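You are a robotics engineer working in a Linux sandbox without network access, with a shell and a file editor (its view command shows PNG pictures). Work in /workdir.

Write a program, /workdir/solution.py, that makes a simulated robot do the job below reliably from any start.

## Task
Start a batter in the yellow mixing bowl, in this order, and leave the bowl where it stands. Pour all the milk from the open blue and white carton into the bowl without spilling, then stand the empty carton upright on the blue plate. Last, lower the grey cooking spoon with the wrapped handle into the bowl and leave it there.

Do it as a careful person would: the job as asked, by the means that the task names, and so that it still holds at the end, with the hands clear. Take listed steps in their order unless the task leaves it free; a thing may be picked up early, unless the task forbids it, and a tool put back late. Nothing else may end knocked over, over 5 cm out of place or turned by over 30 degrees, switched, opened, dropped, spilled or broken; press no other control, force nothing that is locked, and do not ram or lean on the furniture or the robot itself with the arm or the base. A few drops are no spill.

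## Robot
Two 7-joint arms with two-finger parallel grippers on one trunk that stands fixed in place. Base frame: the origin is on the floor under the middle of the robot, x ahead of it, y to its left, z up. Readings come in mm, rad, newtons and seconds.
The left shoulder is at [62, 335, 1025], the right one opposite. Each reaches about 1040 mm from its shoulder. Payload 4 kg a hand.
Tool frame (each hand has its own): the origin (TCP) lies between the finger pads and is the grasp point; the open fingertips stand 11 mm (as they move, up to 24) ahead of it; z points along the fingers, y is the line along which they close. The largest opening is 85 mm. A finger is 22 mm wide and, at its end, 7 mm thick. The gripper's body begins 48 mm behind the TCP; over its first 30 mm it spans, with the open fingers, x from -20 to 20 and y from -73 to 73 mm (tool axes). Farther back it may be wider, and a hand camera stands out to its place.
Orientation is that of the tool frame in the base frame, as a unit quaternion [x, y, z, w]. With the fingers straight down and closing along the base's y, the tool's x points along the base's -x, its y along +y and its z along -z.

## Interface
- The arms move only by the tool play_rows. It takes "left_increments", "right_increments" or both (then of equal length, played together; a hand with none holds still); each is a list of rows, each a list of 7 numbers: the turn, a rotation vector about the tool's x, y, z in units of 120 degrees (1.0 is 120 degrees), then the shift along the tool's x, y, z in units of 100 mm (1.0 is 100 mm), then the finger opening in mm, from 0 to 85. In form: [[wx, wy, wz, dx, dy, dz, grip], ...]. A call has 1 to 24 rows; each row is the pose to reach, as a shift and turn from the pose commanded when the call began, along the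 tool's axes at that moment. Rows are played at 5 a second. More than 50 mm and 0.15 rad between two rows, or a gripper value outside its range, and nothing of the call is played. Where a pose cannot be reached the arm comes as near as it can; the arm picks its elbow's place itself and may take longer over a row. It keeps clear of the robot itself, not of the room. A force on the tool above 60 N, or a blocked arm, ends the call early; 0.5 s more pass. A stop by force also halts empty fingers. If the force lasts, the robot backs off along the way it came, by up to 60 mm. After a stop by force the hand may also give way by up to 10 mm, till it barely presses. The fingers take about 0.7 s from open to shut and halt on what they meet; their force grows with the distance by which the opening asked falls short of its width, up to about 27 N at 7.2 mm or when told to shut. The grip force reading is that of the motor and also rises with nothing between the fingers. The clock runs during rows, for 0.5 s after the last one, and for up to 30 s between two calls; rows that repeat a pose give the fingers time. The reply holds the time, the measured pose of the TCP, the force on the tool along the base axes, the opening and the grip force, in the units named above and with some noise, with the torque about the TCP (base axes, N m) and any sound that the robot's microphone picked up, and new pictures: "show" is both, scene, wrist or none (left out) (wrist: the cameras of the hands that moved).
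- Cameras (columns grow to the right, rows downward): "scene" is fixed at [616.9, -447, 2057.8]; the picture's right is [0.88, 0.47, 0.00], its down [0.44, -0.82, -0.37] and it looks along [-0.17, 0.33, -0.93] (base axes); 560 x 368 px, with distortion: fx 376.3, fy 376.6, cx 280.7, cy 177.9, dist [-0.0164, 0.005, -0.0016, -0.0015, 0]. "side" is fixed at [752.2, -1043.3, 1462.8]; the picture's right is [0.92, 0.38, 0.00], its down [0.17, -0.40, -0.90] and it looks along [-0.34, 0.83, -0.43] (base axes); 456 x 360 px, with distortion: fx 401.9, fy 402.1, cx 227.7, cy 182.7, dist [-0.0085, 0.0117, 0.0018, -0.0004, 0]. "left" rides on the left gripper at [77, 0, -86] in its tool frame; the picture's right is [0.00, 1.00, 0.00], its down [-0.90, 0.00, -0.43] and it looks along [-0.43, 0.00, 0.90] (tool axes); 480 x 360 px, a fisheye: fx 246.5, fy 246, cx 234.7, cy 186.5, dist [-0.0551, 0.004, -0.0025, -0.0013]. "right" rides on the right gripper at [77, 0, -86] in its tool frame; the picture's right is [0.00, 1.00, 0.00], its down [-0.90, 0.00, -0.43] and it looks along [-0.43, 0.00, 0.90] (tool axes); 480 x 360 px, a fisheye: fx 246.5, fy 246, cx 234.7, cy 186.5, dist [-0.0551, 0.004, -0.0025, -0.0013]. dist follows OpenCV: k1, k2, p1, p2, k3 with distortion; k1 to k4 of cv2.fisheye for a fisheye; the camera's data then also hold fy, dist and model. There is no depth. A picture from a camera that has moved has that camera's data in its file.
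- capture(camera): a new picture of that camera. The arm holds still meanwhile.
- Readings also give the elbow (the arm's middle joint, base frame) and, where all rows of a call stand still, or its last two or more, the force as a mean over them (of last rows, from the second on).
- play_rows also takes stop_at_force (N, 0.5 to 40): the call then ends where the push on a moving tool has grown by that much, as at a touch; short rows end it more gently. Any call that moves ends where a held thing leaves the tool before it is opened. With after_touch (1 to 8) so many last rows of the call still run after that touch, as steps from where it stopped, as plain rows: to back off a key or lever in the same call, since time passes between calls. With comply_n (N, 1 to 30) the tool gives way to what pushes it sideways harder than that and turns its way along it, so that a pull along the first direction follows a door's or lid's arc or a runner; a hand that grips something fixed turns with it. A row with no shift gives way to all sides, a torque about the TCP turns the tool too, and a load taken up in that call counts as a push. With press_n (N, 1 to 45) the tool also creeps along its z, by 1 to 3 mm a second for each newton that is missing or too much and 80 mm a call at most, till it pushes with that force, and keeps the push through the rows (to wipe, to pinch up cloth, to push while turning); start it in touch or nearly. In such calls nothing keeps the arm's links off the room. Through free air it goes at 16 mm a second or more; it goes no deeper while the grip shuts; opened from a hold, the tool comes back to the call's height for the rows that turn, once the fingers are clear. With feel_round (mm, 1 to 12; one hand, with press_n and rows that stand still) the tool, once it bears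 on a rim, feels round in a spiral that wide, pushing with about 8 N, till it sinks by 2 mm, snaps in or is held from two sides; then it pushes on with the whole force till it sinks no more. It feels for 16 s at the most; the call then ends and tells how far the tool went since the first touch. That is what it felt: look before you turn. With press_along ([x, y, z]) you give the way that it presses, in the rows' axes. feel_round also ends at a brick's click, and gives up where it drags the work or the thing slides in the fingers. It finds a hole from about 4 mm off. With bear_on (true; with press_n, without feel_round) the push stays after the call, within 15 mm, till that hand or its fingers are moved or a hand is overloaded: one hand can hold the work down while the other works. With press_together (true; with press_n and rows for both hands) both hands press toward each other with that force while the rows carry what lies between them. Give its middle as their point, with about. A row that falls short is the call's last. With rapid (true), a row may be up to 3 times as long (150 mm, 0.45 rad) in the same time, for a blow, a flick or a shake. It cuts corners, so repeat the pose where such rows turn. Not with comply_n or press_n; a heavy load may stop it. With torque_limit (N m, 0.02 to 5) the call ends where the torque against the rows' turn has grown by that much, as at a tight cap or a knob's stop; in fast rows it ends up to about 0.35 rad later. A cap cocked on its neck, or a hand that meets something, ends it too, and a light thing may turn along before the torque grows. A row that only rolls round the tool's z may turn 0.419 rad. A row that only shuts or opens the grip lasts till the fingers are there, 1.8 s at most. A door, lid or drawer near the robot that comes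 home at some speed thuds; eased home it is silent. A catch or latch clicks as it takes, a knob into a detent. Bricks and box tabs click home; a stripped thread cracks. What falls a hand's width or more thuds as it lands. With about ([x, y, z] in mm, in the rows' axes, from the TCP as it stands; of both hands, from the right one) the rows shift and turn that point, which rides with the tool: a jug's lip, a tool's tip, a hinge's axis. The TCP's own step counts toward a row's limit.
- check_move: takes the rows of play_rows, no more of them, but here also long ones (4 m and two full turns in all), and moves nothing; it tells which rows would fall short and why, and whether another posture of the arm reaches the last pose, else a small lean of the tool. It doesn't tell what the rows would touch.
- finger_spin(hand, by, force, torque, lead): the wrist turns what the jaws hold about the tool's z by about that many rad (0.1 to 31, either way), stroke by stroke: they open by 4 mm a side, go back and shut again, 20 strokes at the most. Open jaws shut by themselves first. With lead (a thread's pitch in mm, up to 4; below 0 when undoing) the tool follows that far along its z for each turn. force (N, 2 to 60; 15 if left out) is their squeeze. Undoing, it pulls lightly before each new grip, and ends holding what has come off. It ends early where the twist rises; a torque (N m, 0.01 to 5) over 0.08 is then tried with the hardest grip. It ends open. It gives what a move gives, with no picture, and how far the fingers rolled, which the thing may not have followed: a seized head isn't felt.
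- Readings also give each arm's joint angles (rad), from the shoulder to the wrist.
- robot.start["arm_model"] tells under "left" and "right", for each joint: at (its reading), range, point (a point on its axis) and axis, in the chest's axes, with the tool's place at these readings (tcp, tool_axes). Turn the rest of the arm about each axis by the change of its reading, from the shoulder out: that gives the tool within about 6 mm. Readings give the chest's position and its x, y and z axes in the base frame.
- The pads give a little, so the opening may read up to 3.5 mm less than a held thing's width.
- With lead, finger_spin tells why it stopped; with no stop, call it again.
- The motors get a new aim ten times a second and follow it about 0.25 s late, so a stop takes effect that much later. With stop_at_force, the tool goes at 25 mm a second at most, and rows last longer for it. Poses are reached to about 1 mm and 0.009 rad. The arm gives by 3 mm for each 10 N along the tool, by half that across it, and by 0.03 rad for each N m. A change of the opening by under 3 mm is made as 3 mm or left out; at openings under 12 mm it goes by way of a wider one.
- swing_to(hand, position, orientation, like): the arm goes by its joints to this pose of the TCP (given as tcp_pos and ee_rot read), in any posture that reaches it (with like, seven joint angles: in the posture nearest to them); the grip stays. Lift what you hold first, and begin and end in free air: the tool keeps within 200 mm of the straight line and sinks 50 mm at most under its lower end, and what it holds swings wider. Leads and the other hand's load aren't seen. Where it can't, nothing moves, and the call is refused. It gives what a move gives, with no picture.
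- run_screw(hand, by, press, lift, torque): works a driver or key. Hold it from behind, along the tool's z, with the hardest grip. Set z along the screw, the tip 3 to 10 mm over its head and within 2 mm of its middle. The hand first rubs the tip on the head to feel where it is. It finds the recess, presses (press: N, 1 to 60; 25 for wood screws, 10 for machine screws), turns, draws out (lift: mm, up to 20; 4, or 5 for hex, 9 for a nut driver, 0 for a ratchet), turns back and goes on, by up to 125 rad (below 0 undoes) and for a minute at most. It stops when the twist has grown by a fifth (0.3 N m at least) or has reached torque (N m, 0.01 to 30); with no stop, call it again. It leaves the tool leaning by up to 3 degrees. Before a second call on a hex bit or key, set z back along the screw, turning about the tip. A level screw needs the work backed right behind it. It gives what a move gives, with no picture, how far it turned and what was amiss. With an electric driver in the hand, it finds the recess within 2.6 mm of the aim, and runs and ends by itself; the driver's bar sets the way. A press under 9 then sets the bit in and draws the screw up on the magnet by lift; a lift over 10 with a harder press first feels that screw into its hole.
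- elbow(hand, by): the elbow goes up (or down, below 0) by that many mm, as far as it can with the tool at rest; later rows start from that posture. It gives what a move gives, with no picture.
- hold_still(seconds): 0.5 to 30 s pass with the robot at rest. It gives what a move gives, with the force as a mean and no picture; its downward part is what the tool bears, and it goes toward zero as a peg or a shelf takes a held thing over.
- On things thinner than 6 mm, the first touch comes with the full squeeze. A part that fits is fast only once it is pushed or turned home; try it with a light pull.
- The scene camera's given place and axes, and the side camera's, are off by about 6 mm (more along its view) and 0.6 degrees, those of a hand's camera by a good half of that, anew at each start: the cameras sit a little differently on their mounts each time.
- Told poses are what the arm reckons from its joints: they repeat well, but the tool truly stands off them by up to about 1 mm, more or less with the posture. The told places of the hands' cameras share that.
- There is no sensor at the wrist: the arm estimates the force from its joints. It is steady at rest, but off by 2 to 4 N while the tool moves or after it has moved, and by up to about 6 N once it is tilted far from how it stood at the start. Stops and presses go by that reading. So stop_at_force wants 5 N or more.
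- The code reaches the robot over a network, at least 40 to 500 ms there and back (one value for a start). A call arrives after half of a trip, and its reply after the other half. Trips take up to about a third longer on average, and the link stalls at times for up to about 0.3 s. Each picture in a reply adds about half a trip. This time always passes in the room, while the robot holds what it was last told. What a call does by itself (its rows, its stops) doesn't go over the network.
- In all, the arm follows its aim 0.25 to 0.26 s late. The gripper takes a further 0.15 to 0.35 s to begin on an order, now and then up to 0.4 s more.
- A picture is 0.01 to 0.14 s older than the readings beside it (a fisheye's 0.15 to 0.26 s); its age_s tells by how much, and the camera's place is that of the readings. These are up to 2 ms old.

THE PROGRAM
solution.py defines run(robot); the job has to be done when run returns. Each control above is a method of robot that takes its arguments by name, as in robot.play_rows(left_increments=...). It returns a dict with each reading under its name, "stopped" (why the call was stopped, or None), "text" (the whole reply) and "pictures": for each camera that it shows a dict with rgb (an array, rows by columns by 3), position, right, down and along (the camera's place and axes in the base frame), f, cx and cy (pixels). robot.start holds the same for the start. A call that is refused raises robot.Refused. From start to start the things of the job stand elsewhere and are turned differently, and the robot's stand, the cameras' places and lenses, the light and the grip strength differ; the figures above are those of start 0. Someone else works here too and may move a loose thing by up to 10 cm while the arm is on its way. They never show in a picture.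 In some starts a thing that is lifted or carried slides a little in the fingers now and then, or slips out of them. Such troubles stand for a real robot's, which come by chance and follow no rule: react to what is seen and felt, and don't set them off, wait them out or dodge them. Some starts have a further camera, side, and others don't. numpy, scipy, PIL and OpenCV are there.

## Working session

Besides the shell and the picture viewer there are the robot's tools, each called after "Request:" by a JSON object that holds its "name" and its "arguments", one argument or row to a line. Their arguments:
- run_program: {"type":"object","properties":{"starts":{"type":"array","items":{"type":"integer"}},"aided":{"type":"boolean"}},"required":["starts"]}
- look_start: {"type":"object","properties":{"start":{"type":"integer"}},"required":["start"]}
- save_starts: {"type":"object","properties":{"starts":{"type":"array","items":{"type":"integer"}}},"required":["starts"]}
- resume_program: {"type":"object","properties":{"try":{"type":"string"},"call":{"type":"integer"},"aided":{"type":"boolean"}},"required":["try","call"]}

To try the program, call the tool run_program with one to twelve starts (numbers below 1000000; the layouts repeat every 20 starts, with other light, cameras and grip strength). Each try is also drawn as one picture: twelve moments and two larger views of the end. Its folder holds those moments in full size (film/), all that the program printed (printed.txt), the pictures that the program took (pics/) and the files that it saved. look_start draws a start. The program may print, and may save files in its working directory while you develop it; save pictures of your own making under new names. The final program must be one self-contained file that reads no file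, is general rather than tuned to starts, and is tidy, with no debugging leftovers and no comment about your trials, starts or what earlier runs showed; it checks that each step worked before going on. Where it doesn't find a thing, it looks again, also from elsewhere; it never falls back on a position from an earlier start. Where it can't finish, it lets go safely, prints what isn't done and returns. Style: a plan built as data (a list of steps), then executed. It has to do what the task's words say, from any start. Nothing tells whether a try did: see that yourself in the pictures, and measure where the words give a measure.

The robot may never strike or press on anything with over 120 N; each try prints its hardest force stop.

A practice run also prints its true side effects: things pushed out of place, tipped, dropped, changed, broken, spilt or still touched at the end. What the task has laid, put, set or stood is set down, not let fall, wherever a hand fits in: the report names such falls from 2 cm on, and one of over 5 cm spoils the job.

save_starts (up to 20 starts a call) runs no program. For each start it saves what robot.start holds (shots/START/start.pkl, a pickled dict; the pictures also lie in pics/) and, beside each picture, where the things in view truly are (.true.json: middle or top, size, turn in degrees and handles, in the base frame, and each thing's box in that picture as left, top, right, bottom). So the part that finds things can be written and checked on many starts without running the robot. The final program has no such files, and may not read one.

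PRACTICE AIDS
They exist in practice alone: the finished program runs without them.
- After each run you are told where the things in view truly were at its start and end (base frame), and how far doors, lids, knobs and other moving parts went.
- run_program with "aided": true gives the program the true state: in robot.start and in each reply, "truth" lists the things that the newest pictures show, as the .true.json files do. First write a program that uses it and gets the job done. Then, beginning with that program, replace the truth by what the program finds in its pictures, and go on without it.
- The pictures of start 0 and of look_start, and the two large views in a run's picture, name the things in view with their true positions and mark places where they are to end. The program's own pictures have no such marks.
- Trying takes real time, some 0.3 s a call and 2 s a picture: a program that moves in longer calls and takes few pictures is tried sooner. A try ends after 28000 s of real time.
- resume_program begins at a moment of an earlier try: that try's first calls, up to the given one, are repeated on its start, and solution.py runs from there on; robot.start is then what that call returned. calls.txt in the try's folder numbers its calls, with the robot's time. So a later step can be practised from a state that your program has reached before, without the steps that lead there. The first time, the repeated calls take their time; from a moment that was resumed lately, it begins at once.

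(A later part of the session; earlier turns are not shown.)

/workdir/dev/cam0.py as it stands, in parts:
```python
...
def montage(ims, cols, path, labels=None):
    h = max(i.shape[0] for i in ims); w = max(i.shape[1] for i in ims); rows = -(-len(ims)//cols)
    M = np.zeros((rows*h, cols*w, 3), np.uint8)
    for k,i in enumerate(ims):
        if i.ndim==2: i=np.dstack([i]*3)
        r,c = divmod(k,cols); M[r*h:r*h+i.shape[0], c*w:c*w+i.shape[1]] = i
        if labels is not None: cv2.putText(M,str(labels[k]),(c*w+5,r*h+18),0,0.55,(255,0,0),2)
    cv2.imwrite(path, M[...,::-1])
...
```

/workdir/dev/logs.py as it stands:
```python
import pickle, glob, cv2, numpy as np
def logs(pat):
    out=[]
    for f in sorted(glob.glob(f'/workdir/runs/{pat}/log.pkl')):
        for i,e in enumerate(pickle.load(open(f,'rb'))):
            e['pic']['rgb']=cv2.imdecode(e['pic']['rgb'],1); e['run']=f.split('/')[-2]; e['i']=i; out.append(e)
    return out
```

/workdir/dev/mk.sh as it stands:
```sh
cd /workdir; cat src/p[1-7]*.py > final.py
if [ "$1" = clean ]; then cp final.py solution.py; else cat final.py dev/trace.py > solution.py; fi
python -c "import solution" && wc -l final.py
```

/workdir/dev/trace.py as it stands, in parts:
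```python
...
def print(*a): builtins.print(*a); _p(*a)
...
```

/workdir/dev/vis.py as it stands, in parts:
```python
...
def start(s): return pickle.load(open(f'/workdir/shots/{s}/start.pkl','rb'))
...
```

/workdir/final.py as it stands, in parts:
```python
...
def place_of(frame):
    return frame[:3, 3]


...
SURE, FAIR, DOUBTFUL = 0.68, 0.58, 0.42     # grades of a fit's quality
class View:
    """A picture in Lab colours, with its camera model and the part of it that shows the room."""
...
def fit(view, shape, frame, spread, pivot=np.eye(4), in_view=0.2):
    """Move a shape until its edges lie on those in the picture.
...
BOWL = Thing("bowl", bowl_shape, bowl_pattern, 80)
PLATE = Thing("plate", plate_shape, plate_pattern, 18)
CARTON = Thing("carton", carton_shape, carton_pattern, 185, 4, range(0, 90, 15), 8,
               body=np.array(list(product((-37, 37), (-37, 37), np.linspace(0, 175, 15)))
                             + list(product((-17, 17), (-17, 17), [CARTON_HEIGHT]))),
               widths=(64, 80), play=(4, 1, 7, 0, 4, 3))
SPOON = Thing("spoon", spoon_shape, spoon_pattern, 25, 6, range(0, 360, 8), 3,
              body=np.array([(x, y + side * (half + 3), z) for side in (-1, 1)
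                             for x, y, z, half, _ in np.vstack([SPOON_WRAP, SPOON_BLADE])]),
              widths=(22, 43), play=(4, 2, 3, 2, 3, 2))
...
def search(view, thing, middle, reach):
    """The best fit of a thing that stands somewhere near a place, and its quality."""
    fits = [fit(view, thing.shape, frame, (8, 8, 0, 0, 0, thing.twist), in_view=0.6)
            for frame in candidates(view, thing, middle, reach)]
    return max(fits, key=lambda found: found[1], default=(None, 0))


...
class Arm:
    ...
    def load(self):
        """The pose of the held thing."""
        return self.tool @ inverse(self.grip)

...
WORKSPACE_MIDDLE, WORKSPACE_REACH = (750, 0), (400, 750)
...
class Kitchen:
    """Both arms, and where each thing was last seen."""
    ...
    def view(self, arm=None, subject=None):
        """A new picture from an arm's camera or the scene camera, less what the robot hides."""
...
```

Request:
{"name": "save_starts", "arguments": {
  "starts": [120,121,122,123,124,125,126,127,128,129,130,131,132,133,134,135,136,137,138,139]
}}

```text
shots/120: start.pkl, pics/000_scene.true.json, pics/000_right.true.json, pics/000_left.true.json, pics/000_side.true.json
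shots/121: start.pkl, pics/000_scene.true.json, pics/000_right.true.json, pics/000_left.true.json, pics/000_side.true.json
shots/122: start.pkl, pics/000_scene.true.json, pics/000_right.true.json, pics/000_left.true.json, pics/000_side.true.json
shots/123: start.pkl, pics/000_scene.true.json, pics/000_right.true.json, pics/000_left.true.json, pics/000_side.true.json
shots/124: start.pkl, pics/000_scene.true.json, pics/000_right.true.json, pics/000_left.true.json, pics/000_side.true.json
shots/125: start.pkl, pics/000_scene.true.json, pics/000_right.true.json, pics/000_left.true.json, pics/000_side.true.json
shots/126: start.pkl, pics/000_scene.true.json, pics/000_right.true.json, pics/000_left.true.json, pics/000_side.true.json
shots/127: start.pkl, pics/000_scene.true.json, pics/000_right.true.json, pics/000_left.true.json, pics/000_side.true.json
shots/128: start.pkl, pics/000_scene.true.json, pics/000_right.true.json, pics/000_left.true.json, pics/000_side.true.json
shots/129: start.pkl, pics/000_scene.true.json, pics/000_right.true.json, pics/000_left.true.json, pics/000_side.true.json
shots/130: start.pkl, pics/000_scene.true.json, pics/000_right.true.json, pics/000_left.true.json, pics/000_side.true.json
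shots/131: start.pkl, pics/000_scene.true.json, pics/000_right.true.json, pics/000_left.true.json, pics/000_side.true.json
shots/132: start.pkl, pics/000_scene.true.json, pics/000_right.true.json, pics/000_left.true.json, pics/000_side.true.json
shots/133: start.pkl, pics/000_scene.true.json, pics/000_right.true.json, pics/000_left.true.json, pics/000_side.true.json
shots/134: start.pkl, pics/000_scene.true.json, pics/000_right.true.json, pics/000_left.true.json, pics/000_side.true.json
shots/135: start.pkl, pics/000_scene.true.json, pics/000_right.true.json, pics/000_left.true.json, pics/000_side.true.json
shots/136: start.pkl, pics/000_scene.true.json, pics/000_right.true.json, pics/000_left.true.json, pics/000_side.true.json
shots/137: start.pkl, pics/000_scene.true.json, pics/000_right.true.json, pics/000_left.true.json, pics/000_side.true.json
shots/138: start.pkl, pics/000_scene.true.json, pics/000_right.true.json, pics/000_left.true.json, pics/000_side.true.json
shots/139: start.pkl, pics/000_scene.true.json, pics/000_right.true.json, pics/000_left.true.json, pics/000_side.true.json
```

Request:
{"name": "save_starts", "arguments": {
  "starts": [140,141,142,143,144,145,146,147,148,149,150,151,152,153,154,155,156,157,158,159]
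}}

```text
shots/140: start.pkl, pics/000_scene.true.json, pics/000_right.true.json, pics/000_left.true.json, pics/000_side.true.json
shots/141: start.pkl, pics/000_scene.true.json, pics/000_right.true.json, pics/000_left.true.json, pics/000_side.true.json
shots/142: start.pkl, pics/000_scene.true.json, pics/000_right.true.json, pics/000_left.true.json, pics/000_side.true.json
shots/143: start.pkl, pics/000_scene.true.json, pics/000_right.true.json, pics/000_left.true.json, pics/000_side.true.json
shots/144: start.pkl, pics/000_scene.true.json, pics/000_right.true.json, pics/000_left.true.json, pics/000_side.true.json
shots/145: start.pkl, pics/000_scene.true.json, pics/000_right.true.json, pics/000_left.true.json, pics/000_side.true.json
shots/146: start.pkl, pics/000_scene.true.json, pics/000_right.true.json, pics/000_left.true.json, pics/000_side.true.json
shots/147: start.pkl, pics/000_scene.true.json, pics/000_right.true.json, pics/000_left.true.json, pics/000_side.true.json
shots/148: start.pkl, pics/000_scene.true.json, pics/000_right.true.json, pics/000_left.true.json, pics/000_side.true.json
shots/149: start.pkl, pics/000_scene.true.json, pics/000_right.true.json, pics/000_left.true.json, pics/000_side.true.json
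shots/150: start.pkl, pics/000_scene.true.json, pics/000_right.true.json, pics/000_left.true.json, pics/000_side.true.json
shots/151: start.pkl, pics/000_scene.true.json, pics/000_right.true.json, pics/000_left.true.json, pics/000_side.true.json
shots/152: start.pkl, pics/000_scene.true.json, pics/000_right.true.json, pics/000_left.true.json, pics/000_side.true.json
shots/153: start.pkl, pics/000_scene.true.json, pics/000_right.true.json, pics/000_left.true.json, pics/000_side.true.json
shots/154: start.pkl, pics/000_scene.true.json, pics/000_right.true.json, pics/000_left.true.json, pics/000_side.true.json
shots/155: start.pkl, pics/000_scene.true.json, pics/000_right.true.json, pics/000_left.true.json, pics/000_side.true.json
shots/156: start.pkl, pics/000_scene.true.json, pics/000_right.true.json, pics/000_left.true.json, pics/000_side.true.json
shots/157: start.pkl, pics/000_scene.true.json, pics/000_right.true.json, pics/000_left.true.json, pics/000_side.true.json
shots/158: start.pkl, pics/000_scene.true.json, pics/000_right.true.json, pics/000_left.true.json, pics/000_side.true.json
shots/159: start.pkl, pics/000_scene.true.json, pics/000_right.true.json, pics/000_left.true.json, pics/000_side.true.json
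```

```bash
cd /workdir; ls shots | wc -l; cat > dev/t26.py <<'E'
import sys,glob,json,pickle,types; sys.path.insert(0,'/workdir')
from final import *
np.set_printoptions(precision=1,suppress=True,linewidth=200)
N={'bowl':'yellow mixing bowl','plate':'side plate','carton':'blue milk carton','spoon':'grey cooking spoon'}
for s in map(int,sys.argv[1:]):
    st=pickle.load(open(f'/workdir/shots/{s}/start.pkl','rb'))
    d=json.load(open(glob.glob(f'/workdir/shots/{s}/pics/*scene.true.json')[0])); d=d if isinstance(d,list) else d['things']
    R=types.SimpleNamespace(start=st,capture=lambda camera:st)
    k=Kitchen(R); v=k.view(); o=f'{s}'
    for a in k.arms:
        o+=f" {a.name[0]}q{fit(View(st['pictures'][a.name]),finger_shape,a.tool,(4,4,4,0,0,0))[1]:.2f}"
    for t in (BOWL,PLATE,CARTON,SPOON):
        F,q=search(v,t,np.append(WORKSPACE_MIDDLE,850),WORKSPACE_REACH)
        tr=[x for x in d if x['name']==N[t.name]]
        e=np.hypot(*(place_of(F)-tr[0]['centre'])[:2]) if tr and F is not None else -1
        o+=f" | {t.name} q{q:.2f} e{e:.0f}"+(' MISS' if q<=SURE else ' FALSE' if e>40 or e<0 else '')
    print(o,flush=True)
E
python dev/t26.py $(seq 100 159)
```

```text
80
100 lq1.00 rq1.00 | bowl q1.00 e5 | plate q1.00 e4 | carton q0.69 e3 | spoon q0.42 e19 MISS
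101 lq0.97 rq0.97 | bowl q1.00 e5 | plate q1.00 e4 | carton q0.87 e3 | spoon q0.77 e5
102 lq1.00 rq1.00 | bowl q0.99 e28 | plate q1.00 e28 | carton q0.67 e25 MISS | spoon q0.87 e31
103 lq1.00 rq1.00 | bowl q1.00 e28 | plate q1.00 e33 | carton q0.67 e32 MISS | spoon q0.89 e29
104 lq1.00 rq1.00 | bowl q1.00 e19 | plate q1.00 e17 | carton q0.71 e17 | spoon q0.83 e22
105 lq1.00 rq0.93 | bowl q0.96 e12 | plate q1.00 e17 | carton q0.89 e14 | spoon q0.85 e14
106 lq1.00 rq1.00 | bowl q0.99 e12 | plate q1.00 e15 | carton q0.89 e10 | spoon q0.65 e15 MISS
107 lq1.00 rq1.00 | bowl q0.95 e8 | plate q1.00 e4 | carton q0.87 e3 | spoon q0.60 e44 MISS
108 lq1.00 rq1.00 | bowl q0.99 e24 | plate q1.00 e25 | carton q0.73 e18 | spoon q0.83 e30
109 lq1.00 rq1.00 | bowl q0.99 e8 | plate q1.00 e14 | carton q0.87 e11 | spoon q0.82 e11
110 lq1.00 rq1.00 | bowl q1.00 e23 | plate q1.00 e32 | carton q0.81 e28 | spoon q0.85 e24
111 lq1.00 rq1.00 | bowl q1.00 e17 | plate q1.00 e11 | carton q0.81 e11 | spoon q0.74 e19
112 lq1.00 rq1.00 | bowl q1.00 e2 | plate q1.00 e6 | carton q0.87 e5 | spoon q0.85 e4
113 lq1.00 rq0.97 | bowl q0.98 e7 | plate q1.00 e9 | carton q0.87 e14 | spoon q0.87 e2
114 lq1.00 rq0.97 | bowl q0.99 e7 | plate q1.00 e5 | carton q0.77 e7 | spoon q0.83 e6
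115 lq1.00 rq1.00 | bowl q1.00 e6 | plate q1.00 e3 | carton q0.87 e7 | spoon q0.79 e8
116 lq1.00 rq1.00 | bowl q0.99 e8 | plate q1.00 e9 | carton q0.73 e9 | spoon q0.86 e5
117 lq1.00 rq1.00 | bowl q0.98 e13 | plate q1.00 e23 | carton q0.73 e18 | spoon q0.81 e11
118 lq1.00 rq1.00 | bowl q0.90 e21 | plate q1.00 e14 | carton q0.75 e15 | spoon q0.83 e22
119 lq1.00 rq0.97 | bowl q0.98 e22 | plate q1.00 e18 | carton q0.69 e19 | spoon q0.81 e21
120 lq1.00 rq1.00 | bowl q1.00 e4 | plate q1.00 e5 | carton q0.87 e7 | spoon q0.81 e2
121 lq1.00 rq1.00 | bowl q1.00 e3 | plate q1.00 e4 | carton q0.71 e5 | spoon q0.82 e0
122 lq1.00 rq1.00 | bowl q1.00 e7 | plate q1.00 e8 | carton q0.75 e7 | spoon q0.85 e8
123 lq1.00 rq1.00 | bowl q1.00 e19 | plate q1.00 e21 | carton q0.85 e21 | spoon q0.80 e20
124 lq1.00 rq1.00 | bowl q0.99 e15 | plate q1.00 e17 | carton q0.87 e18 | spoon q0.83 e15
125 lq1.00 rq0.90 | bowl q1.00 e24 | plate q1.00 e25 | carton q0.65 e18 MISS | spoon q0.85 e29
126 lq1.00 rq1.00 | bowl q1.00 e11 | plate q1.00 e13 | carton q0.83 e11 | spoon q0.86 e12
127 lq1.00 rq1.00 | bowl q0.99 e9 | plate q1.00 e12 | carton q0.85 e10 | spoon q0.77 e12
128 lq1.00 rq0.97 | bowl q1.00 e2 | plate q1.00 e3 | carton q0.73 e5 | spoon q0.83 e5
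129 lq1.00 rq1.00 | bowl q0.97 e7 | plate q1.00 e6 | carton q0.87 e4 | spoon q0.75 e10
130 lq1.00 rq0.97 | bowl q0.99 e6 | plate q1.00 e8 | carton q0.89 e9 | spoon q0.85 e7
131 lq1.00 rq1.00 | bowl q1.00 e11 | plate q1.00 e9 | carton q0.67 e7 MISS | spoon q0.81 e13
132 lq1.00 rq1.00 | bowl q0.98 e12 | plate q1.00 e17 | carton q0.71 e10 | spoon q0.82 e18
133 lq1.00 rq1.00 | bowl q1.00 e7 | plate q1.00 e8 | carton q0.75 e9 | spoon q0.80 e7
134 lq1.00 rq0.87 | bowl q1.00 e10 | plate q1.00 e10 | carton q0.75 e11 | spoon q0.80 e10
135 lq1.00 rq1.00 | bowl q0.99 e12 | plate q1.00 e12 | carton q0.77 e12 | spoon q0.88 e14
136 lq1.00 rq1.00 | bowl q0.98 e8 | plate q1.00 e7 | carton q0.79 e7 | spoon q0.87 e7
137 lq1.00 rq0.90 | bowl q0.99 e4 | plate q1.00 e8 | carton q0.87 e7 | spoon q0.80 e4
138 lq1.00 rq1.00 | bowl q1.00 e8 | plate q1.00 e4 | carton q0.81 e5 | spoon q0.75 e11
139 lq1.00 rq0.97 | bowl q0.99 e7 | plate q1.00 e6 | carton q0.62 e3 MISS | spoon q0.83 e10
140 lq1.00 rq0.97 | bowl q1.00 e13 | plate q1.00 e14 | carton q0.71 e12 | spoon q0.79 e13
141 lq1.00 rq1.00 | bowl q0.98 e10 | plate q1.00 e15 | carton q0.62 e11 MISS | spoon q0.82 e11
142 lq1.00 rq1.00 | bowl q0.97 e12 | plate q1.00 e11 | carton q0.85 e9 | spoon q0.87 e15
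143 lq1.00 rq1.00 | bowl q0.98 e12 | plate q1.00 e15 | carton q0.75 e13 | spoon q0.87 e13
144 lq1.00 rq1.00 | bowl q1.00 e3 | plate q1.00 e5 | carton q0.73 e2 | spoon q0.85 e5
145 lq0.97 rq0.90 | bowl q0.91 e5 | plate q1.00 e7 | carton q0.85 e8 | spoon q0.79 e4
146 lq1.00 rq0.97 | bowl q1.00 e4 | plate q1.00 e3 | carton q0.87 e2 | spoon q0.81 e4
147 lq1.00 rq1.00 | bowl q0.99 e9 | plate q1.00 e11 | carton q0.87 e11 | spoon q0.82 e9
148 lq1.00 rq0.97 | bowl q1.00 e18 | plate q1.00 e18 | carton q0.62 e14 MISS | spoon q0.83 e21
149 lq1.00 rq1.00 | bowl q1.00 e15 | plate q1.00 e14 | carton q0.87 e13 | spoon q0.77 e15
150 lq1.00 rq0.87 | bowl q0.94 e16 | plate q1.00 e14 | carton q1.00 e13 | spoon q0.77 e19
151 lq1.00 rq1.00 | bowl q1.00 e7 | plate q1.00 e8 | carton q0.87 e5 | spoon q0.86 e11
152 lq0.97 rq1.00 | bowl q0.88 e3 | plate q1.00 e6 | carton q0.69 e2 | spoon q0.82 e6
153 lq1.00 rq1.00 | bowl q0.97 e10 | plate q1.00 e8 | carton q0.79 e7 | spoon q0.44 e39 MISS
154 lq1.00 rq1.00 | bowl q0.96 e20 | plate q1.00 e21 | carton q0.81 e17 | spoon q0.49 e50 MISS
155 lq1.00 rq1.00 | bowl q1.00 e17 | plate q1.00 e15 | carton q0.85 e16 | spoon q0.81 e18
156 lq1.00 rq1.00 | bowl q0.99 e15 | plate q1.00 e16 | carton q0.69 e15 | spoon q0.79 e18
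157 lq1.00 rq1.00 | bowl q0.99 e7 | plate q1.00 e8 | carton q0.96 e7 | spoon q0.87 e9
158 lq1.00 rq0.97 | bowl q0.99 e8 | plate q1.00 e10 | carton q0.85 e5 | spoon q0.83 e12
159 lq1.00 rq0.97 | bowl q0.97 e15 | plate q1.00 e13 | carton q0.87 e11 | spoon q0.76 e15
```

```bash
cd /workdir; bash dev/mk.sh
```

```text
1054 final.py
```

Request:
{"name": "run_program", "arguments": {
  "starts": [102,103,125,131,139,141,148,100,106,107,153,154],
  "aided": true
}}

```text
start 102: the program ran to its end; ended at 165 s after 115 calls; force stops 0; side effects: none; picture: runs/028_start102/film.png
truly, at the start (base frame, mm): blue milk carton middle [590.0, -504.0, 948.0], turned -120.0 degrees; yellow mixing bowl middle [538.0, -61.0, 906.0], turned 90.0 degrees; side plate middle [895.0, -421.0, 860.0], turned 35.0 degrees; grey cooking spoon middle [588.0, 208.0, 868.0], turned -112.0 degrees
truly, at the end (base frame, mm): blue milk carton middle [892.0, -416.0, 955.0], turned -160.0 degrees; yellow mixing bowl middle [538.0, -64.0, 906.0], turned 90.0 degrees; side plate middle [895.0, -421.0, 860.0], turned 35.0 degrees; grey cooking spoon middle [539.0, 3.0, 937.0], turned -89.0 degrees; carton cap middle [500.0, -270.0, 857.0], turned 90.0 degrees
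truly, parts that move: middle shallow island drawer slides from 0 (shut) to 430 (open) mm: 0 at the start, 0 to 0 on the way, 0 at the end; left shallow island drawer slides from 0 (shut) to 430 (open) mm: 0 at the start, 0 to 0 on the way, 0 at the end
The milk and the spoon are in the bowl, and the carton stands on the plate.

start 103: the program ran to its end; ended at 151 s after 113 calls; force stops 0; side effects: none; picture: runs/028_start103/film.png
truly, at the start (base frame, mm): blue milk carton middle [830.0, -247.0, 948.0], turned -36.0 degrees; yellow mixing bowl middle [538.0, -11.0, 906.0], turned 90.0 degrees; side plate middle [847.0, 8.0, 860.0], turned -39.0 degrees; grey cooking spoon middle [588.0, 258.0, 868.0], turned -112.0 degrees; carton cap middle [500.0, -220.0, 857.0], turned 90.0 degrees
truly, at the end (base frame, mm): blue milk carton middle [849.0, 14.0, 955.0], turned -31.0 degrees; yellow mixing bowl middle [538.0, -14.0, 906.0], turned 90.0 degrees; side plate middle [847.0, 8.0, 860.0], turned -39.0 degrees; grey cooking spoon middle [539.0, 54.0, 937.0], turned -89.0 degrees; carton cap middle [500.0, -220.0, 857.0], turned 90.0 degrees
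truly, parts that move: middle shallow island drawer slides from 0 (shut) to 430 (open) mm: 0 at the start, 0 to 0 on the way, 0 at the end; left shallow island drawer slides from 0 (shut) to 430 (open) mm: 0 at the start, 0 to 0 on the way, 0 at the end
The milk and the spoon are in the bowl, and the carton stands on the plate.

start 125: the program ran to its end; ended at 214 s after 120 calls; force stops 0; side effects: none; picture: runs/028_start125/film.png
truly, at the start (base frame, mm): blue milk carton middle [578.0, -424.0, 948.0], turned -100.0 degrees; yellow mixing bowl middle [538.0, -11.0, 906.0], turned 90.0 degrees; side plate middle [886.0, -217.0, 860.0], turned -164.0 degrees; grey cooking spoon middle [588.0, 258.0, 868.0], turned -112.0 degrees
truly, at the end (base frame, mm): blue milk carton middle [881.0, -209.0, 955.0], turned -147.0 degrees; yellow mixing bowl middle [538.0, -15.0, 906.0], turned 90.0 degrees; side plate middle [886.0, -217.0, 860.0], turned -164.0 degrees; grey cooking spoon middle [538.0, 51.0, 935.0], turned -90.0 degrees; carton cap middle [500.0, -220.0, 857.0], turned 90.0 degrees
truly, parts that move: middle shallow island drawer slides from 0 (shut) to 430 (open) mm: 0 at the start, 0 to 0 on the way, 0 at the end; left shallow island drawer slides from 0 (shut) to 430 (open) mm: 0 at the start, 0 to 0 on the way, 0 at the end
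The milk and the spoon are in the bowl, and the carton stands on the plate.

start 131: the program ran to its end; ended at 161 s after 115 calls; force stops 0; side effects: none; picture: runs/028_start131/film.png
truly, at the start (base frame, mm): blue milk carton middle [531.0, -502.0, 948.0], turned -114.0 degrees; yellow mixing bowl middle [538.0, -11.0, 906.0], turned 90.0 degrees; side plate middle [878.0, -377.0, 860.0], turned -35.0 degrees; grey cooking spoon middle [588.0, 258.0, 868.0], turned -112.0 degrees; carton cap middle [500.0, -220.0, 857.0], turned 90.0 degrees
truly, at the end (base frame, mm): blue milk carton middle [882.0, -374.0, 955.0], turned -158.0 degrees; yellow mixing bowl middle [538.0, -13.0, 906.0], turned 90.0 degrees; side plate middle [878.0, -377.0, 860.0], turned -35.0 degrees; grey cooking spoon middle [537.0, 53.0, 935.0], turned -92.0 degrees; carton cap middle [500.0, -220.0, 857.0], turned 90.0 degrees
truly, parts that move: middle shallow island drawer slides from 0 (shut) to 430 (open) mm: 0 at the start, 0 to 0 on the way, 0 at the end; left shallow island drawer slides from 0 (shut) to 430 (open) mm: 0 at the start, 0 to 0 on the way, 0 at the end
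The milk and the spoon are in the bowl, and the carton stands on the plate.

start 139: the program ran to its end; ended at 221 s after 119 calls; force stops 0; side effects: none; picture: runs/028_start139/film.png
truly, at the start (base frame, mm): blue milk carton middle [724.0, -447.0, 948.0], turned 73.0 degrees; yellow mixing bowl middle [538.0, -11.0, 906.0], turned 90.0 degrees; side plate middle [946.0, -218.0, 860.0], turned 12.0 degrees; grey cooking spoon middle [588.0, 258.0, 868.0], turned -112.0 degrees
truly, at the end (base frame, mm): blue milk carton middle [941.0, -213.0, 955.0], turned 122.0 degrees; yellow mixing bowl middle [538.0, -14.0, 906.0], turned 90.0 degrees; side plate middle [946.0, -218.0, 860.0], turned 12.0 degrees; grey cooking spoon middle [538.0, 53.0, 937.0], turned -89.0 degrees; carton cap middle [500.0, -220.0, 857.0], turned 90.0 degrees
truly, parts that move: middle shallow island drawer slides from 0 (shut) to 430 (open) mm: 0 at the start, 0 to 0 on the way, 0 at the end; left shallow island drawer slides from 0 (shut) to 430 (open) mm: 0 at the start, 0 to 0 on the way, 0 at the end
The milk and the spoon are in the bowl, and the carton stands on the plate.

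start 141: the program ran to its end; ended at 173 s after 116 calls; force stops 0; side effects: none; picture: runs/028_start141/film.png
truly, at the start (base frame, mm): blue milk carton middle [664.0, -371.0, 948.0], turned 166.0 degrees; yellow mixing bowl middle [538.0, -61.0, 906.0], turned 90.0 degrees; side plate middle [923.0, -152.0, 860.0], turned -112.0 degrees; grey cooking spoon middle [588.0, 208.0, 868.0], turned -112.0 degrees
truly, at the end (base frame, mm): blue milk carton middle [924.0, -150.0, 955.0], turned 126.0 degrees; yellow mixing bowl middle [537.0, -66.0, 906.0], turned 89.0 degrees; side plate middle [923.0, -152.0, 860.0], turned -112.0 degrees; grey cooking spoon middle [538.0, 1.0, 937.0], turned -89.0 degrees; carton cap middle [500.0, -270.0, 857.0], turned 90.0 degrees
truly, parts that move: middle shallow island drawer slides from 0 (shut) to 430 (open) mm: 0 at the start, 0 to 0 on the way, 0 at the end; left shallow island drawer slides from 0 (shut) to 430 (open) mm: 0 at the start, 0 to 0 on the way, 0 at the end
The milk and the spoon are in the bowl, and the carton stands on the plate.

start 148: the program ran to its end; ended at 230 s after 153 calls; force stops 0; side effects: none; picture: runs/028_start148/film.png
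truly, at the start (base frame, mm): blue milk carton middle [753.0, -359.0, 948.0], turned -98.0 degrees; yellow mixing bowl middle [538.0, 39.0, 906.0], turned 90.0 degrees; side plate middle [874.0, 54.0, 860.0], turned -149.0 degrees; grey cooking spoon middle [588.0, 308.0, 868.0], turned -112.0 degrees
truly, at the end (base frame, mm): blue milk carton middle [867.0, 45.0, 955.0], turned -38.0 degrees; yellow mixing bowl middle [538.0, 36.0, 906.0], turned 90.0 degrees; side plate middle [874.0, 54.0, 860.0], turned -149.0 degrees; grey cooking spoon middle [539.0, 104.0, 937.0], turned -89.0 degrees; carton cap middle [500.0, -170.0, 857.0], turned 90.0 degrees
truly, parts that move: middle shallow island drawer slides from 0 (shut) to 430 (open) mm: 0 at the start, 0 to 0 on the way, 0 at the end; left shallow island drawer slides from 0 (shut) to 430 (open) mm: 0 at the start, 0 to 0 on the way, 0 at the end
Trying to take the carton: the carton slid in the fingers.
The milk and the spoon are in the bowl, and the carton stands on the plate.

start 100: the program ran to its end; ended at 242 s after 196 calls; force stops 0; side effects: cooking spoon was dropped, not set down; grey cooking spoon was let fall 4 cm into its place; picture: runs/028_start100/film.png
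truly, at the start (base frame, mm): blue milk carton middle [528.0, -424.0, 948.0], turned -93.0 degrees; yellow mixing bowl middle [488.0, -11.0, 906.0], turned 90.0 degrees; side plate middle [747.0, -198.0, 860.0], turned -2.0 degrees; grey cooking spoon middle [538.0, 258.0, 868.0], turned -112.0 degrees; carton cap middle [450.0, -220.0, 857.0], turned 90.0 degrees
truly, at the end (base frame, mm): blue milk carton middle [741.0, -206.0, 955.0], turned -144.0 degrees; yellow mixing bowl middle [488.0, -11.0, 906.0], turned 90.0 degrees; side plate middle [747.0, -198.0, 860.0], turned -2.0 degrees; grey cooking spoon middle [473.0, 132.0, 949.0], turned -72.0 degrees; carton cap middle [450.0, -220.0, 857.0], turned 90.0 degrees
truly, parts that move: middle shallow island drawer slides from 0 (shut) to 430 (open) mm: 0 at the start, 0 to 0 on the way, 0 at the end; left shallow island drawer slides from 0 (shut) to 430 (open) mm: 0 at the start, 0 to 0 on the way, 0 at the end
Trying to lower the spoon into the bowl: the left arm stopped: stopped in row 9 (left hand): the held thing left the tool; the commanded pose is now the measured one.
Trying to clear a hand: the spoon slipped out of the fingers.
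Trying to lower the spoon into the bowl: the spoon is not where it was.
Trying to lower the spoon into the bowl: the spoon is nowhere to be seen.
Trying to lower the spoon into the bowl: the spoon is nowhere to be seen.
Trying to lower the spoon into the bowl: the spoon is nowhere to be seen.
Trying to lower the spoon into the bowl: the spoon is nowhere to be seen.
Not done: lower the spoon into the bowl.

start 106: the program ran to its end; ended at 159 s after 116 calls; force stops 0; side effects: none; picture: runs/028_start106/film.png
truly, at the start (base frame, mm): blue milk carton middle [446.0, -312.0, 948.0], turned -98.0 degrees; yellow mixing bowl middle [488.0, -11.0, 906.0], turned 90.0 degrees; side plate middle [797.0, -74.0, 860.0], turned 81.0 degrees; grey cooking spoon middle [538.0, 258.0, 868.0], turned -112.0 degrees; carton cap middle [450.0, -220.0, 857.0], turned 90.0 degrees
truly, at the end (base frame, mm): blue milk carton middle [782.0, -83.0, 955.0], turned -136.0 degrees; yellow mixing bowl middle [488.0, -14.0, 906.0], turned 90.0 degrees; side plate middle [797.0, -74.0, 860.0], turned 81.0 degrees; grey cooking spoon middle [488.0, 53.0, 937.0], turned -88.0 degrees; carton cap middle [450.0, -220.0, 857.0], turned 90.0 degrees
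truly, parts that move: middle shallow island drawer slides from 0 (shut) to 430 (open) mm: 0 at the start, 0 to 0 on the way, 0 at the end; left shallow island drawer slides from 0 (shut) to 430 (open) mm: 0 at the start, 0 to 0 on the way, 0 at the end
The milk and the spoon are in the bowl, and the carton stands on the plate.

start 107: the program ran to its end; ended at 161 s after 120 calls; force stops 0; side effects: none; picture: runs/028_start107/film.png
truly, at the start (base frame, mm): blue milk carton middle [574.0, -421.0, 948.0], turned -12.0 degrees; yellow mixing bowl middle [538.0, 39.0, 906.0], turned 90.0 degrees; side plate middle [802.0, -283.0, 860.0], turned 67.0 degrees; grey cooking spoon middle [588.0, 308.0, 868.0], turned -112.0 degrees; carton cap middle [500.0, -170.0, 857.0], turned 90.0 degrees
truly, at the end (base frame, mm): blue milk carton middle [802.0, -287.0, 955.0], turned -59.0 degrees; yellow mixing bowl middle [538.0, 36.0, 906.0], turned 90.0 degrees; side plate middle [802.0, -283.0, 860.0], turned 67.0 degrees; grey cooking spoon middle [537.0, 102.0, 935.0], turned -91.0 degrees; carton cap middle [500.0, -170.0, 857.0], turned 90.0 degrees
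truly, parts that move: middle shallow island drawer slides from 0 (shut) to 430 (open) mm: 0 at the start, 0 to 0 on the way, 0 at the end; left shallow island drawer slides from 0 (shut) to 430 (open) mm: 0 at the start, 0 to 0 on the way, 0 at the end
The milk and the spoon are in the bowl, and the carton stands on the plate.

start 153: the program ran to its end; ended at 194 s after 137 calls; force stops 0; side effects: none; picture: runs/028_start153/film.png
truly, at the start (base frame, mm): blue milk carton middle [808.0, -428.0, 948.0], turned 10.0 degrees; yellow mixing bowl middle [538.0, -61.0, 906.0], turned 90.0 degrees; side plate middle [826.0, -90.0, 860.0], turned -152.0 degrees; grey cooking spoon middle [588.0, 208.0, 868.0], turned -112.0 degrees
truly, at the end (base frame, mm): blue milk carton middle [827.0, -87.0, 955.0], turned 53.0 degrees; yellow mixing bowl middle [538.0, -65.0, 906.0], turned 90.0 degrees; side plate middle [826.0, -90.0, 860.0], turned -153.0 degrees; grey cooking spoon middle [540.0, 3.0, 937.0], turned -88.0 degrees; carton cap middle [500.0, -270.0, 857.0], turned 90.0 degrees
truly, parts that move: middle shallow island drawer slides from 0 (shut) to 430 (open) mm: 0 at the start, 0 to 0 on the way, 0 at the end; left shallow island drawer slides from 0 (shut) to 430 (open) mm: 0 at the start, 0 to 0 on the way, 0 at the end
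Trying to take the carton: the carton slid in the fingers.
The milk and the spoon are in the bowl, and the carton stands on the plate.

start 154: the program ran to its end; ended at 181 s after 114 calls; force stops 0; side effects: none; picture: runs/028_start154/film.png
truly, at the start (base frame, mm): blue milk carton middle [646.0, -481.0, 948.0], turned 39.0 degrees; yellow mixing bowl middle [538.0, -61.0, 906.0], turned 90.0 degrees; side plate middle [891.0, -278.0, 860.0], turned 98.0 degrees; grey cooking spoon middle [588.0, 208.0, 868.0], turned -112.0 degrees
truly, at the end (base frame, mm): blue milk carton middle [889.0, -277.0, 955.0], turned 29.0 degrees; yellow mixing bowl middle [538.0, -64.0, 906.0], turned 90.0 degrees; side plate middle [891.0, -278.0, 860.0], turned 98.0 degrees; grey cooking spoon middle [537.0, 2.0, 935.0], turned -90.0 degrees; carton cap middle [500.0, -270.0, 857.0], turned 90.0 degrees
truly, parts that move: middle shallow island drawer slides from 0 (shut) to 430 (open) mm: 0 at the start, 0 to 0 on the way, 0 at the end; left shallow island drawer slides from 0 (shut) to 430 (open) mm: 0 at the start, 0 to 0 on the way, 0 at the end
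The milk and the spoon are in the bowl, and the carton stands on the plate.
```

```bash
cd /workdir; grep -n -E "spoon|Trying|TRUTH" runs/028_start100/trace.txt | grep -v fit_any | cut -c1-200 | sed -n 18,70p; grep -n "" runs/028_start100/calls.txt | sed -n 95,125p
```

```text
87:       #34 take_spoon/grasp/check_grip left fit spoon q0.94 [538.6 258.4 866.2] yaw -112 lean 0.8 ERR [ 0.6 -0.6 -1.8] true yaw -112.0 tilt 8
88: 133.2 take_spoon/lift play_ l [581 365 888] w35.6 F[1.5, 1.2, -0.4]  el [ 321  460 1328] [-0.4  0.8 -0.5  1.4  0.2  1.2  1.9] 
89:       #35 take_spoon/lift/check_grip left fit spoon q0.97 [538.2 258.6 879.5] yaw -112 lean 0.5 ERR [ 0.2 -0.4 -2.5] true yaw -112.0 tilt 8
90: 136.4 take_spoon/lift play_ l [580 365 889] w35.6 F[-0.2, -0.1, -1.1]  el [ 296  439 1356] [-0.4  0.7 -0.4  1.5  0.1  1.   1.4] 
91:       #36 take_spoon/lift/check_grip left fit spoon q0.97 [606.8 253.5 882.3] yaw -77 lean 0.3 ERR [ 0.8 -0.5 -0.7] true yaw -77.0 tilt 8
92: 138.2 take_spoon/lift play_ l [582 366 934] w35.6 F[-0.2, -0.5, -0.9]  el [ 280  433 1368] [-0.4  0.6 -0.4  1.4  0.1  1.1  1.4] 
93:       #37 take_spoon/lift/check_grip left fit spoon q0.97 [607.6 253.9 927.1] yaw -77 lean 0.2 ERR [ 0.6 -0.1 -1.9] true yaw -77.0 tilt 8
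94: 140.2 take_spoon/lift play_ l [ 581  366 1030] w35.6 F[0.2, 1.0, -0.5]  el [ 255  421 1387] [-0.4  0.5 -0.4  1.2  0.   1.4  1.4] 
95:       #38 take_spoon/lift/check_grip left fit spoon q0.97 [ 608.1  254.  1023.2] yaw -77 lean 0.5 ERR [ 0.1  0.  -0.8] true yaw -76.0 tilt 8
96:       #39 lay_spoon/bring/locate/glance left fit bowl q0.00 [489.8  -9.8 906. ] yaw 0 lean 0.0 ERR [ 1.8  1.2 -0. ] true yaw 90.0 tilt 0
97:       #39 lay_spoon/bring/locate/spot left search bowl q0.00 
98:       #40 lay_spoon/bring/locate/glance scene fit bowl q1.00 [489.7 -10.8 906. ] yaw 0 lean 0.0 ERR [ 1.7  0.2 -0. ] true yaw 90.0 tilt 0
99: 143.1 lay_spoon/bring play_ l [ 504  228 1092] w24.4 F[1.5, 1.6, -1.3] STOP stopped in row 9 (left hand): the held thing left the tool;  el [ 207  344 1419] [-0.1  0.4 -0.5  1.3  0.2  1.5  1.1] 
100:Trying to lower the spoon into the bowl: the left arm stopped: stopped in row 9 (left hand): the held thing left the tool; the commanded pose is now the measured one.
102:Trying to clear a hand: the spoon slipped out of the fingers.
111:       #41 take_spoon/locate/glance left fit bowl q0.87 [489.6 -10.3 906. ] yaw 0 lean 0.0 ERR [ 1.6  0.7 -0. ] true yaw 90.0 tilt 0
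112: 160.9 take_spoon/look_over_spoon/travel play_ l [ 595  312 1076] w85.2 F[0.5, 0.7, 1.1]  el [ 272  413 1379] [-0.3  0.6 -0.6  1.1  0.1  1.5  1.2] 
113:       #42 take_spoon/look_over_spoon/glance left fit spoon q0.00 [606.9 254.9 867.6] yaw -77 lean 0.0 ERR [133.9 122.9 -81.4] true yaw -72.0 tilt 34
114:       #42 take_spoon/look_over_spoon/spot left search spoon q0.29 [518.1  82.7 867.6] yaw -176 lean 0.0 ERR [ 45.1 -49.3 -81.4] true yaw -72.0 tilt 34
127:Trying to lower the spoon into the bowl: the spoon is not where it was.
132:       #43 take_spoon/locate/glance left fit bowl q0.90 [489.9  -9.9 906. ] yaw 0 lean 0.0 ERR [ 1.9  1.1 -0. ] true yaw 90.0 tilt 0
133:       #44 take_spoon/look_over_spoon/recall/find/spot left search spoon q0.41 [392.9 128.1 867.6] yaw 92 lean 0.0 ERR [-80.1  -3.9 -81.4] true yaw -72.0 tilt 34
134:       #45 take_spoon/look_over_spoon/recall/find/spot scene search spoon q0.37 [551.  131.7 867.6] yaw 150 lean 0.0 ERR [ 78.   -0.3 -81.4] true yaw -72.0 tilt 34
135: 174.3 take_spoon/look_over_spoon/recall/find/travel play_ l [ 526  474 1206] w85.2 F[0.4, 1.6, -1.0]  el [ 173  524 1381] [-1.   0.6 -0.6  0.9 -0.5  1.8  1.6] 
136:       #46 take_spoon/look_over_spoon/recall/find/spot left search spoon q0.43 [581.9  30.9 867.6] yaw 121 lean 0.0 ERR [ 108.9 -101.1  -81.4] true yaw -72.0 tilt 34
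137:       #47 take_spoon/look_over_spoon/recall/find/spot scene search spoon q0.37 [547.  134.1 867.6] yaw 151 lean 0.0 ERR [ 74.    2.1 -81.4] true yaw -72.0 tilt 34
138: 178.1 take_spoon/look_over_spoon/recall/find/travel play_ l [ 494  279 1260] w85.2 F[1.5, 1.5, -1.1]  el [  52  327 1446] [-1.2 -0.  -0.7  1.6 -1.   1.4  1.5] 
139:       #48 take_spoon/look_over_spoon/recall/find/spot left search spoon q0.38 [600.9  49.5 867.6] yaw 141 lean 0.0 ERR [127.9 -82.5 -81.4] true yaw -72.0 tilt 34
140:       #49 take_spoon/look_over_spoon/recall/find/spot scene search spoon q0.39 [ 459.9 -120.8  867.6] yaw 176 lean 0.0 ERR [ -13.1 -252.8  -81.4] true yaw -72.0 tilt 34
141: 181.5 take_spoon/look_over_spoon/recall/find/travel play_ l [ 475  100 1265] w85.2 F[0.7, 0.6, -2.2]  el [  19  274 1440] [-1.1 -0.2 -0.9  1.7 -1.2  1.2  1.4] 
142:       #50 take_spoon/look_over_spoon/recall/find/spot left search spoon q0.34 [895.  377.6 867.6] yaw 96 lean 0.0 ERR [422.  245.6 -81.4] true yaw -72.0 tilt 34
143:       #51 take_spoon/look_over_spoon/recall/find/spot scene search spoon q0.36 [490.6 136.6 867.6] yaw 116 lean 0.0 ERR [ 17.6   4.6 -81.4] true yaw -72.0 tilt 34
144:Trying to lower the spoon into the bowl: the spoon is nowhere to be seen.
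149:       #52 take_spoon/locate/glance left fit bowl q0.89 [489.5  -9.7 906. ] yaw 0 lean 0.0 ERR [ 1.5  1.3 -0. ] true yaw 90.0 tilt 0
150:       #53 take_spoon/look_over_spoon/recall/find/spot left search spoon q0.38 [392.4 137.4 867.6] yaw 91 lean 0.0 ERR [-80.6   5.4 -81.4] true yaw -72.0 tilt 34
151:       #54 take_spoon/look_over_spoon/recall/find/spot scene search spoon q0.38 [ 456.7 -120.2  867.6] yaw 176 lean 0.0 ERR [ -16.3 -252.2  -81.4] true yaw -72.0 tilt 34
152: 191.8 take_spoon/look_over_spoon/recall/find/travel play_ l [ 527  474 1206] w85.2 F[1.0, 0.6, -0.4]  el [ 175  525 1379] [-1.   0.6 -0.6  0.9 -0.5  1.8  1.6] 
153:       #55 take_spoon/look_over_spoon/recall/find/spot left search spoon q0.40 [573.2  50.8 867.6] yaw 114 lean 0.0 ERR [100.2 -81.2 -81.4] true yaw -72.0 tilt 34
154:       #56 take_spoon/look_over_spoon/recall/find/spot scene search spoon q0.37 [553.  131.2 867.6] yaw 149 lean 0.0 ERR [ 80.   -0.8 -81.4] true yaw -72.0 tilt 34
155: 195.6 take_spoon/look_over_spoon/recall/find/travel play_ l [ 495  278 1260] w85.2 F[0.1, 1.0, -1.5]  el [  51  326 1446] [-1.2 -0.  -0.7  1.6 -1.   1.4  1.5] 
156:       #57 take_spoon/look_over_spoon/recall/find/spot left search spoon q0.41 [584.2  62.  867.6] yaw 137 lean 0.0 ERR [111.2 -70.  -81.4] true yaw -72.0 tilt 34
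157:       #58 take_spoon/look_over_spoon/recall/find/spot scene search spoon q0.37 [490.7 136.4 867.6] yaw 116 lean 0.0 ERR [ 17.7   4.4 -81.4] true yaw -72.0 tilt 34
158: 198.8 take_spoon/look_over_spoon/recall/find/travel play_ l [ 474   99 1263] w85.2 F[1.5, 3.0, -0.5]  el [  19  270 1439] [-1.1 -0.2 -0.9  1.8 -1.2  1.2  1.5] 
159:       #59 take_spoon/look_over_spoon/recall/find/spot left search spoon q0.33 [895.1 379.  867.6] yaw 96 lean 0.0 ERR [422.1 247.  -81.4] true yaw -72.0 tilt 34
160:       #60 take_spoon/look_over_spoon/recall/find/spot scene search spoon q0.38 [522.1  91.7 867.6] yaw 129 lean 0.0 ERR [ 49.1 -40.3 -81.4] true yaw -72.0 tilt 34
161:Trying to lower the spoon into the bowl: the spoon is nowhere to be seen.
166:       #61 take_spoon/locate/glance left fit bowl q0.91 [489.5 -10.  906. ] yaw 0 lean 0.0 ERR [ 1.5  1.  -0. ] true yaw 90.0 tilt 0
167:       #62 take_spoon/look_over_spoon/recall/find/spot left search spoon q0.42 [392.7 129.  867.6] yaw 89 lean 0.0 ERR [-80.3  -3.  -81.4] true yaw -72.0 tilt 34
168:       #63 take_spoon/look_over_spoon/recall/find/spot scene search spoon q0.38 [522.4  91.6 867.6] yaw 129 lean 0.0 ERR [ 49.4 -40.4 -81.4] true yaw -72.0 tilt 34
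169: 208.9 take_spoon/look_over_spoon/recall/find/travel play_ l [ 528  475 1206] w85.2 F[0.1, 0.5, -0.4]  el [ 177  526 1378] [-1.   0.6 -0.6  0.9 -0.5  1.8  1.6] 
170:       #64 take_spoon/look_over_spoon/recall/find/spot left search spoon q0.40 [572.3  50.5 867.6] yaw 114 lean 0.0 ERR [ 99.3 -81.5 -81.4] true yaw -72.0 tilt 34
171:       #65 take_spoon/look_over_spoon/recall/find/spot scene search spoon q0.38 [555.7 129.8 867.6] yaw 148 lean 0.0 ERR [ 82.7  -2.2 -81.4] true yaw -72.0 tilt 34
172: 212.6 take_spoon/look_over_spoon/recall/find/travel play_ l [ 495  279 1260] w85.2 F[1.1, 1.9, -0.3]  el [  51  325 1446] [-1.2 -0.  -0.7  1.6 -1.   1.4  1.5] 
95:95 136.5 s capture
96:96 138.2 s play_rows
97:97 138.3 s capture
98:98 140.2 s play_rows
99:99 140.3 s capture
100:100 140.6 s capture
101:101 140.7 s capture
102:102 141.0 s check_move
103:103 143.1 s play_rows
104:104 145.3 s play_rows
105:105 146.5 s play_rows
106:106 148.3 s play_rows
107:107 150.6 s play_rows
108:108 152.2 s play_rows
109:109 153.5 s play_rows
110:110 156.9 s swing_to
111:111 157.8 s play_rows
112:112 158.6 s swing_to
113:113 158.7 s capture
114:114 158.9 s check_move
115:115 160.9 s play_rows
116:116 161.1 s capture
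117:117 164.7 s play_rows
118:118 168.4 s swing_to
119:119 169.2 s play_rows
120:120 170.0 s swing_to
121:121 170.1 s capture
122:122 170.5 s capture
123:123 171.5 s capture
124:124 172.4 s check_move
125:125 174.3 s play_rows
```

View /workdir/runs/028_start100/film.png

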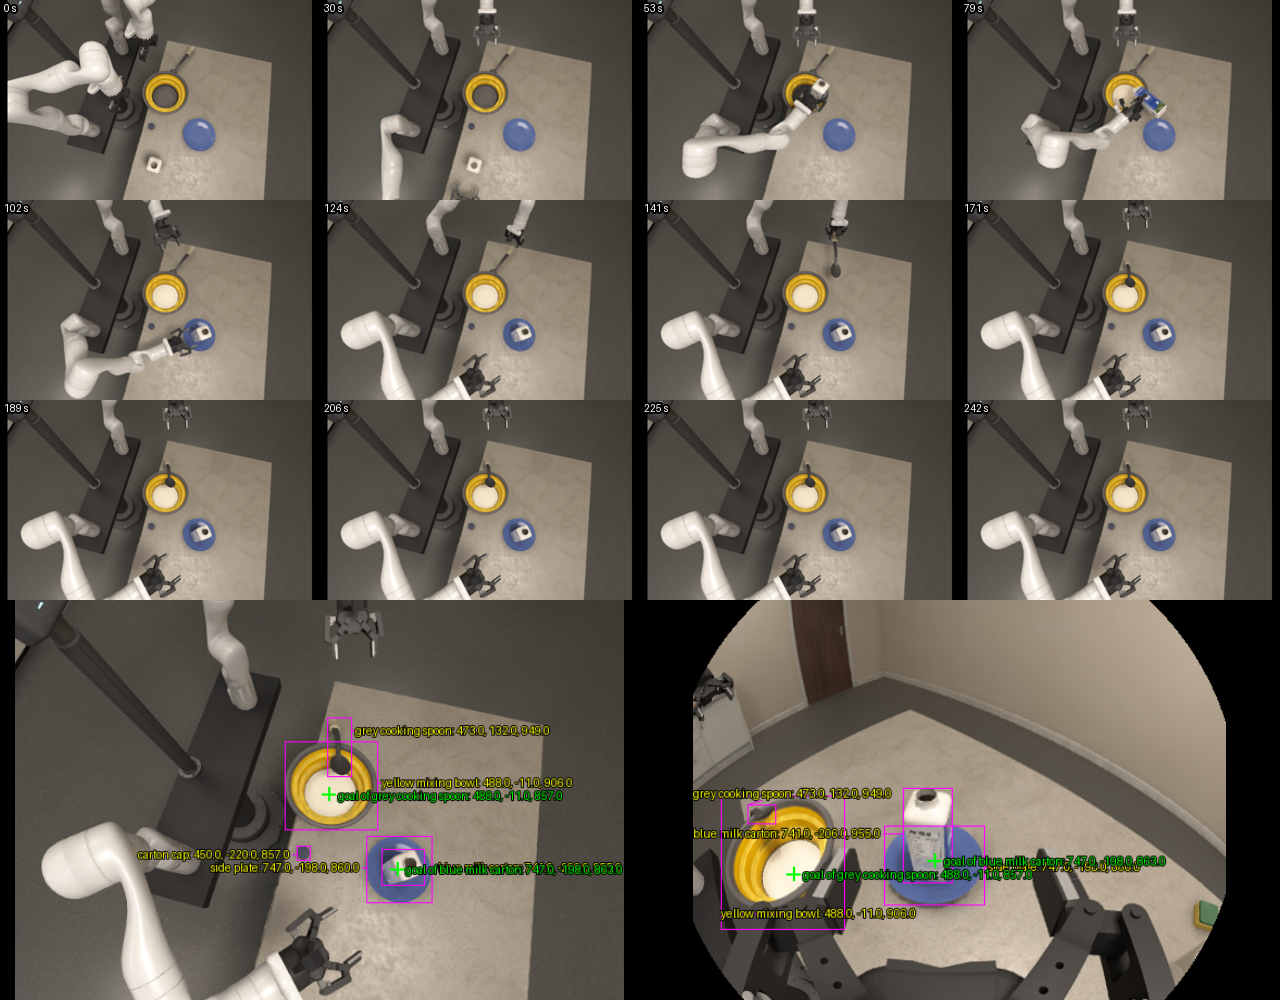

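```bash
cd /workdir/dev; python - <<'E'
from vis import *
L=logs('028_start100')
ids=[42,44,46,48,50,45]
montage([cv2.resize(L[i]['pic']['rgb'],(640,480),interpolation=cv2.INTER_CUBIC) for i in ids],3,'/workdir/pics/z.png',[str(i) for i in ids])
print(L[46]['truth']['spoon'])
E
```

```text
{'name': 'grey cooking spoon', 'centre': [473.0, 132.0, 949.0], 'size': [324.0, 61.0, 39.0], 'yaw': -72.0, 'tilt': 34, 'foot_top_z': [841.0, 1057.0]}
```

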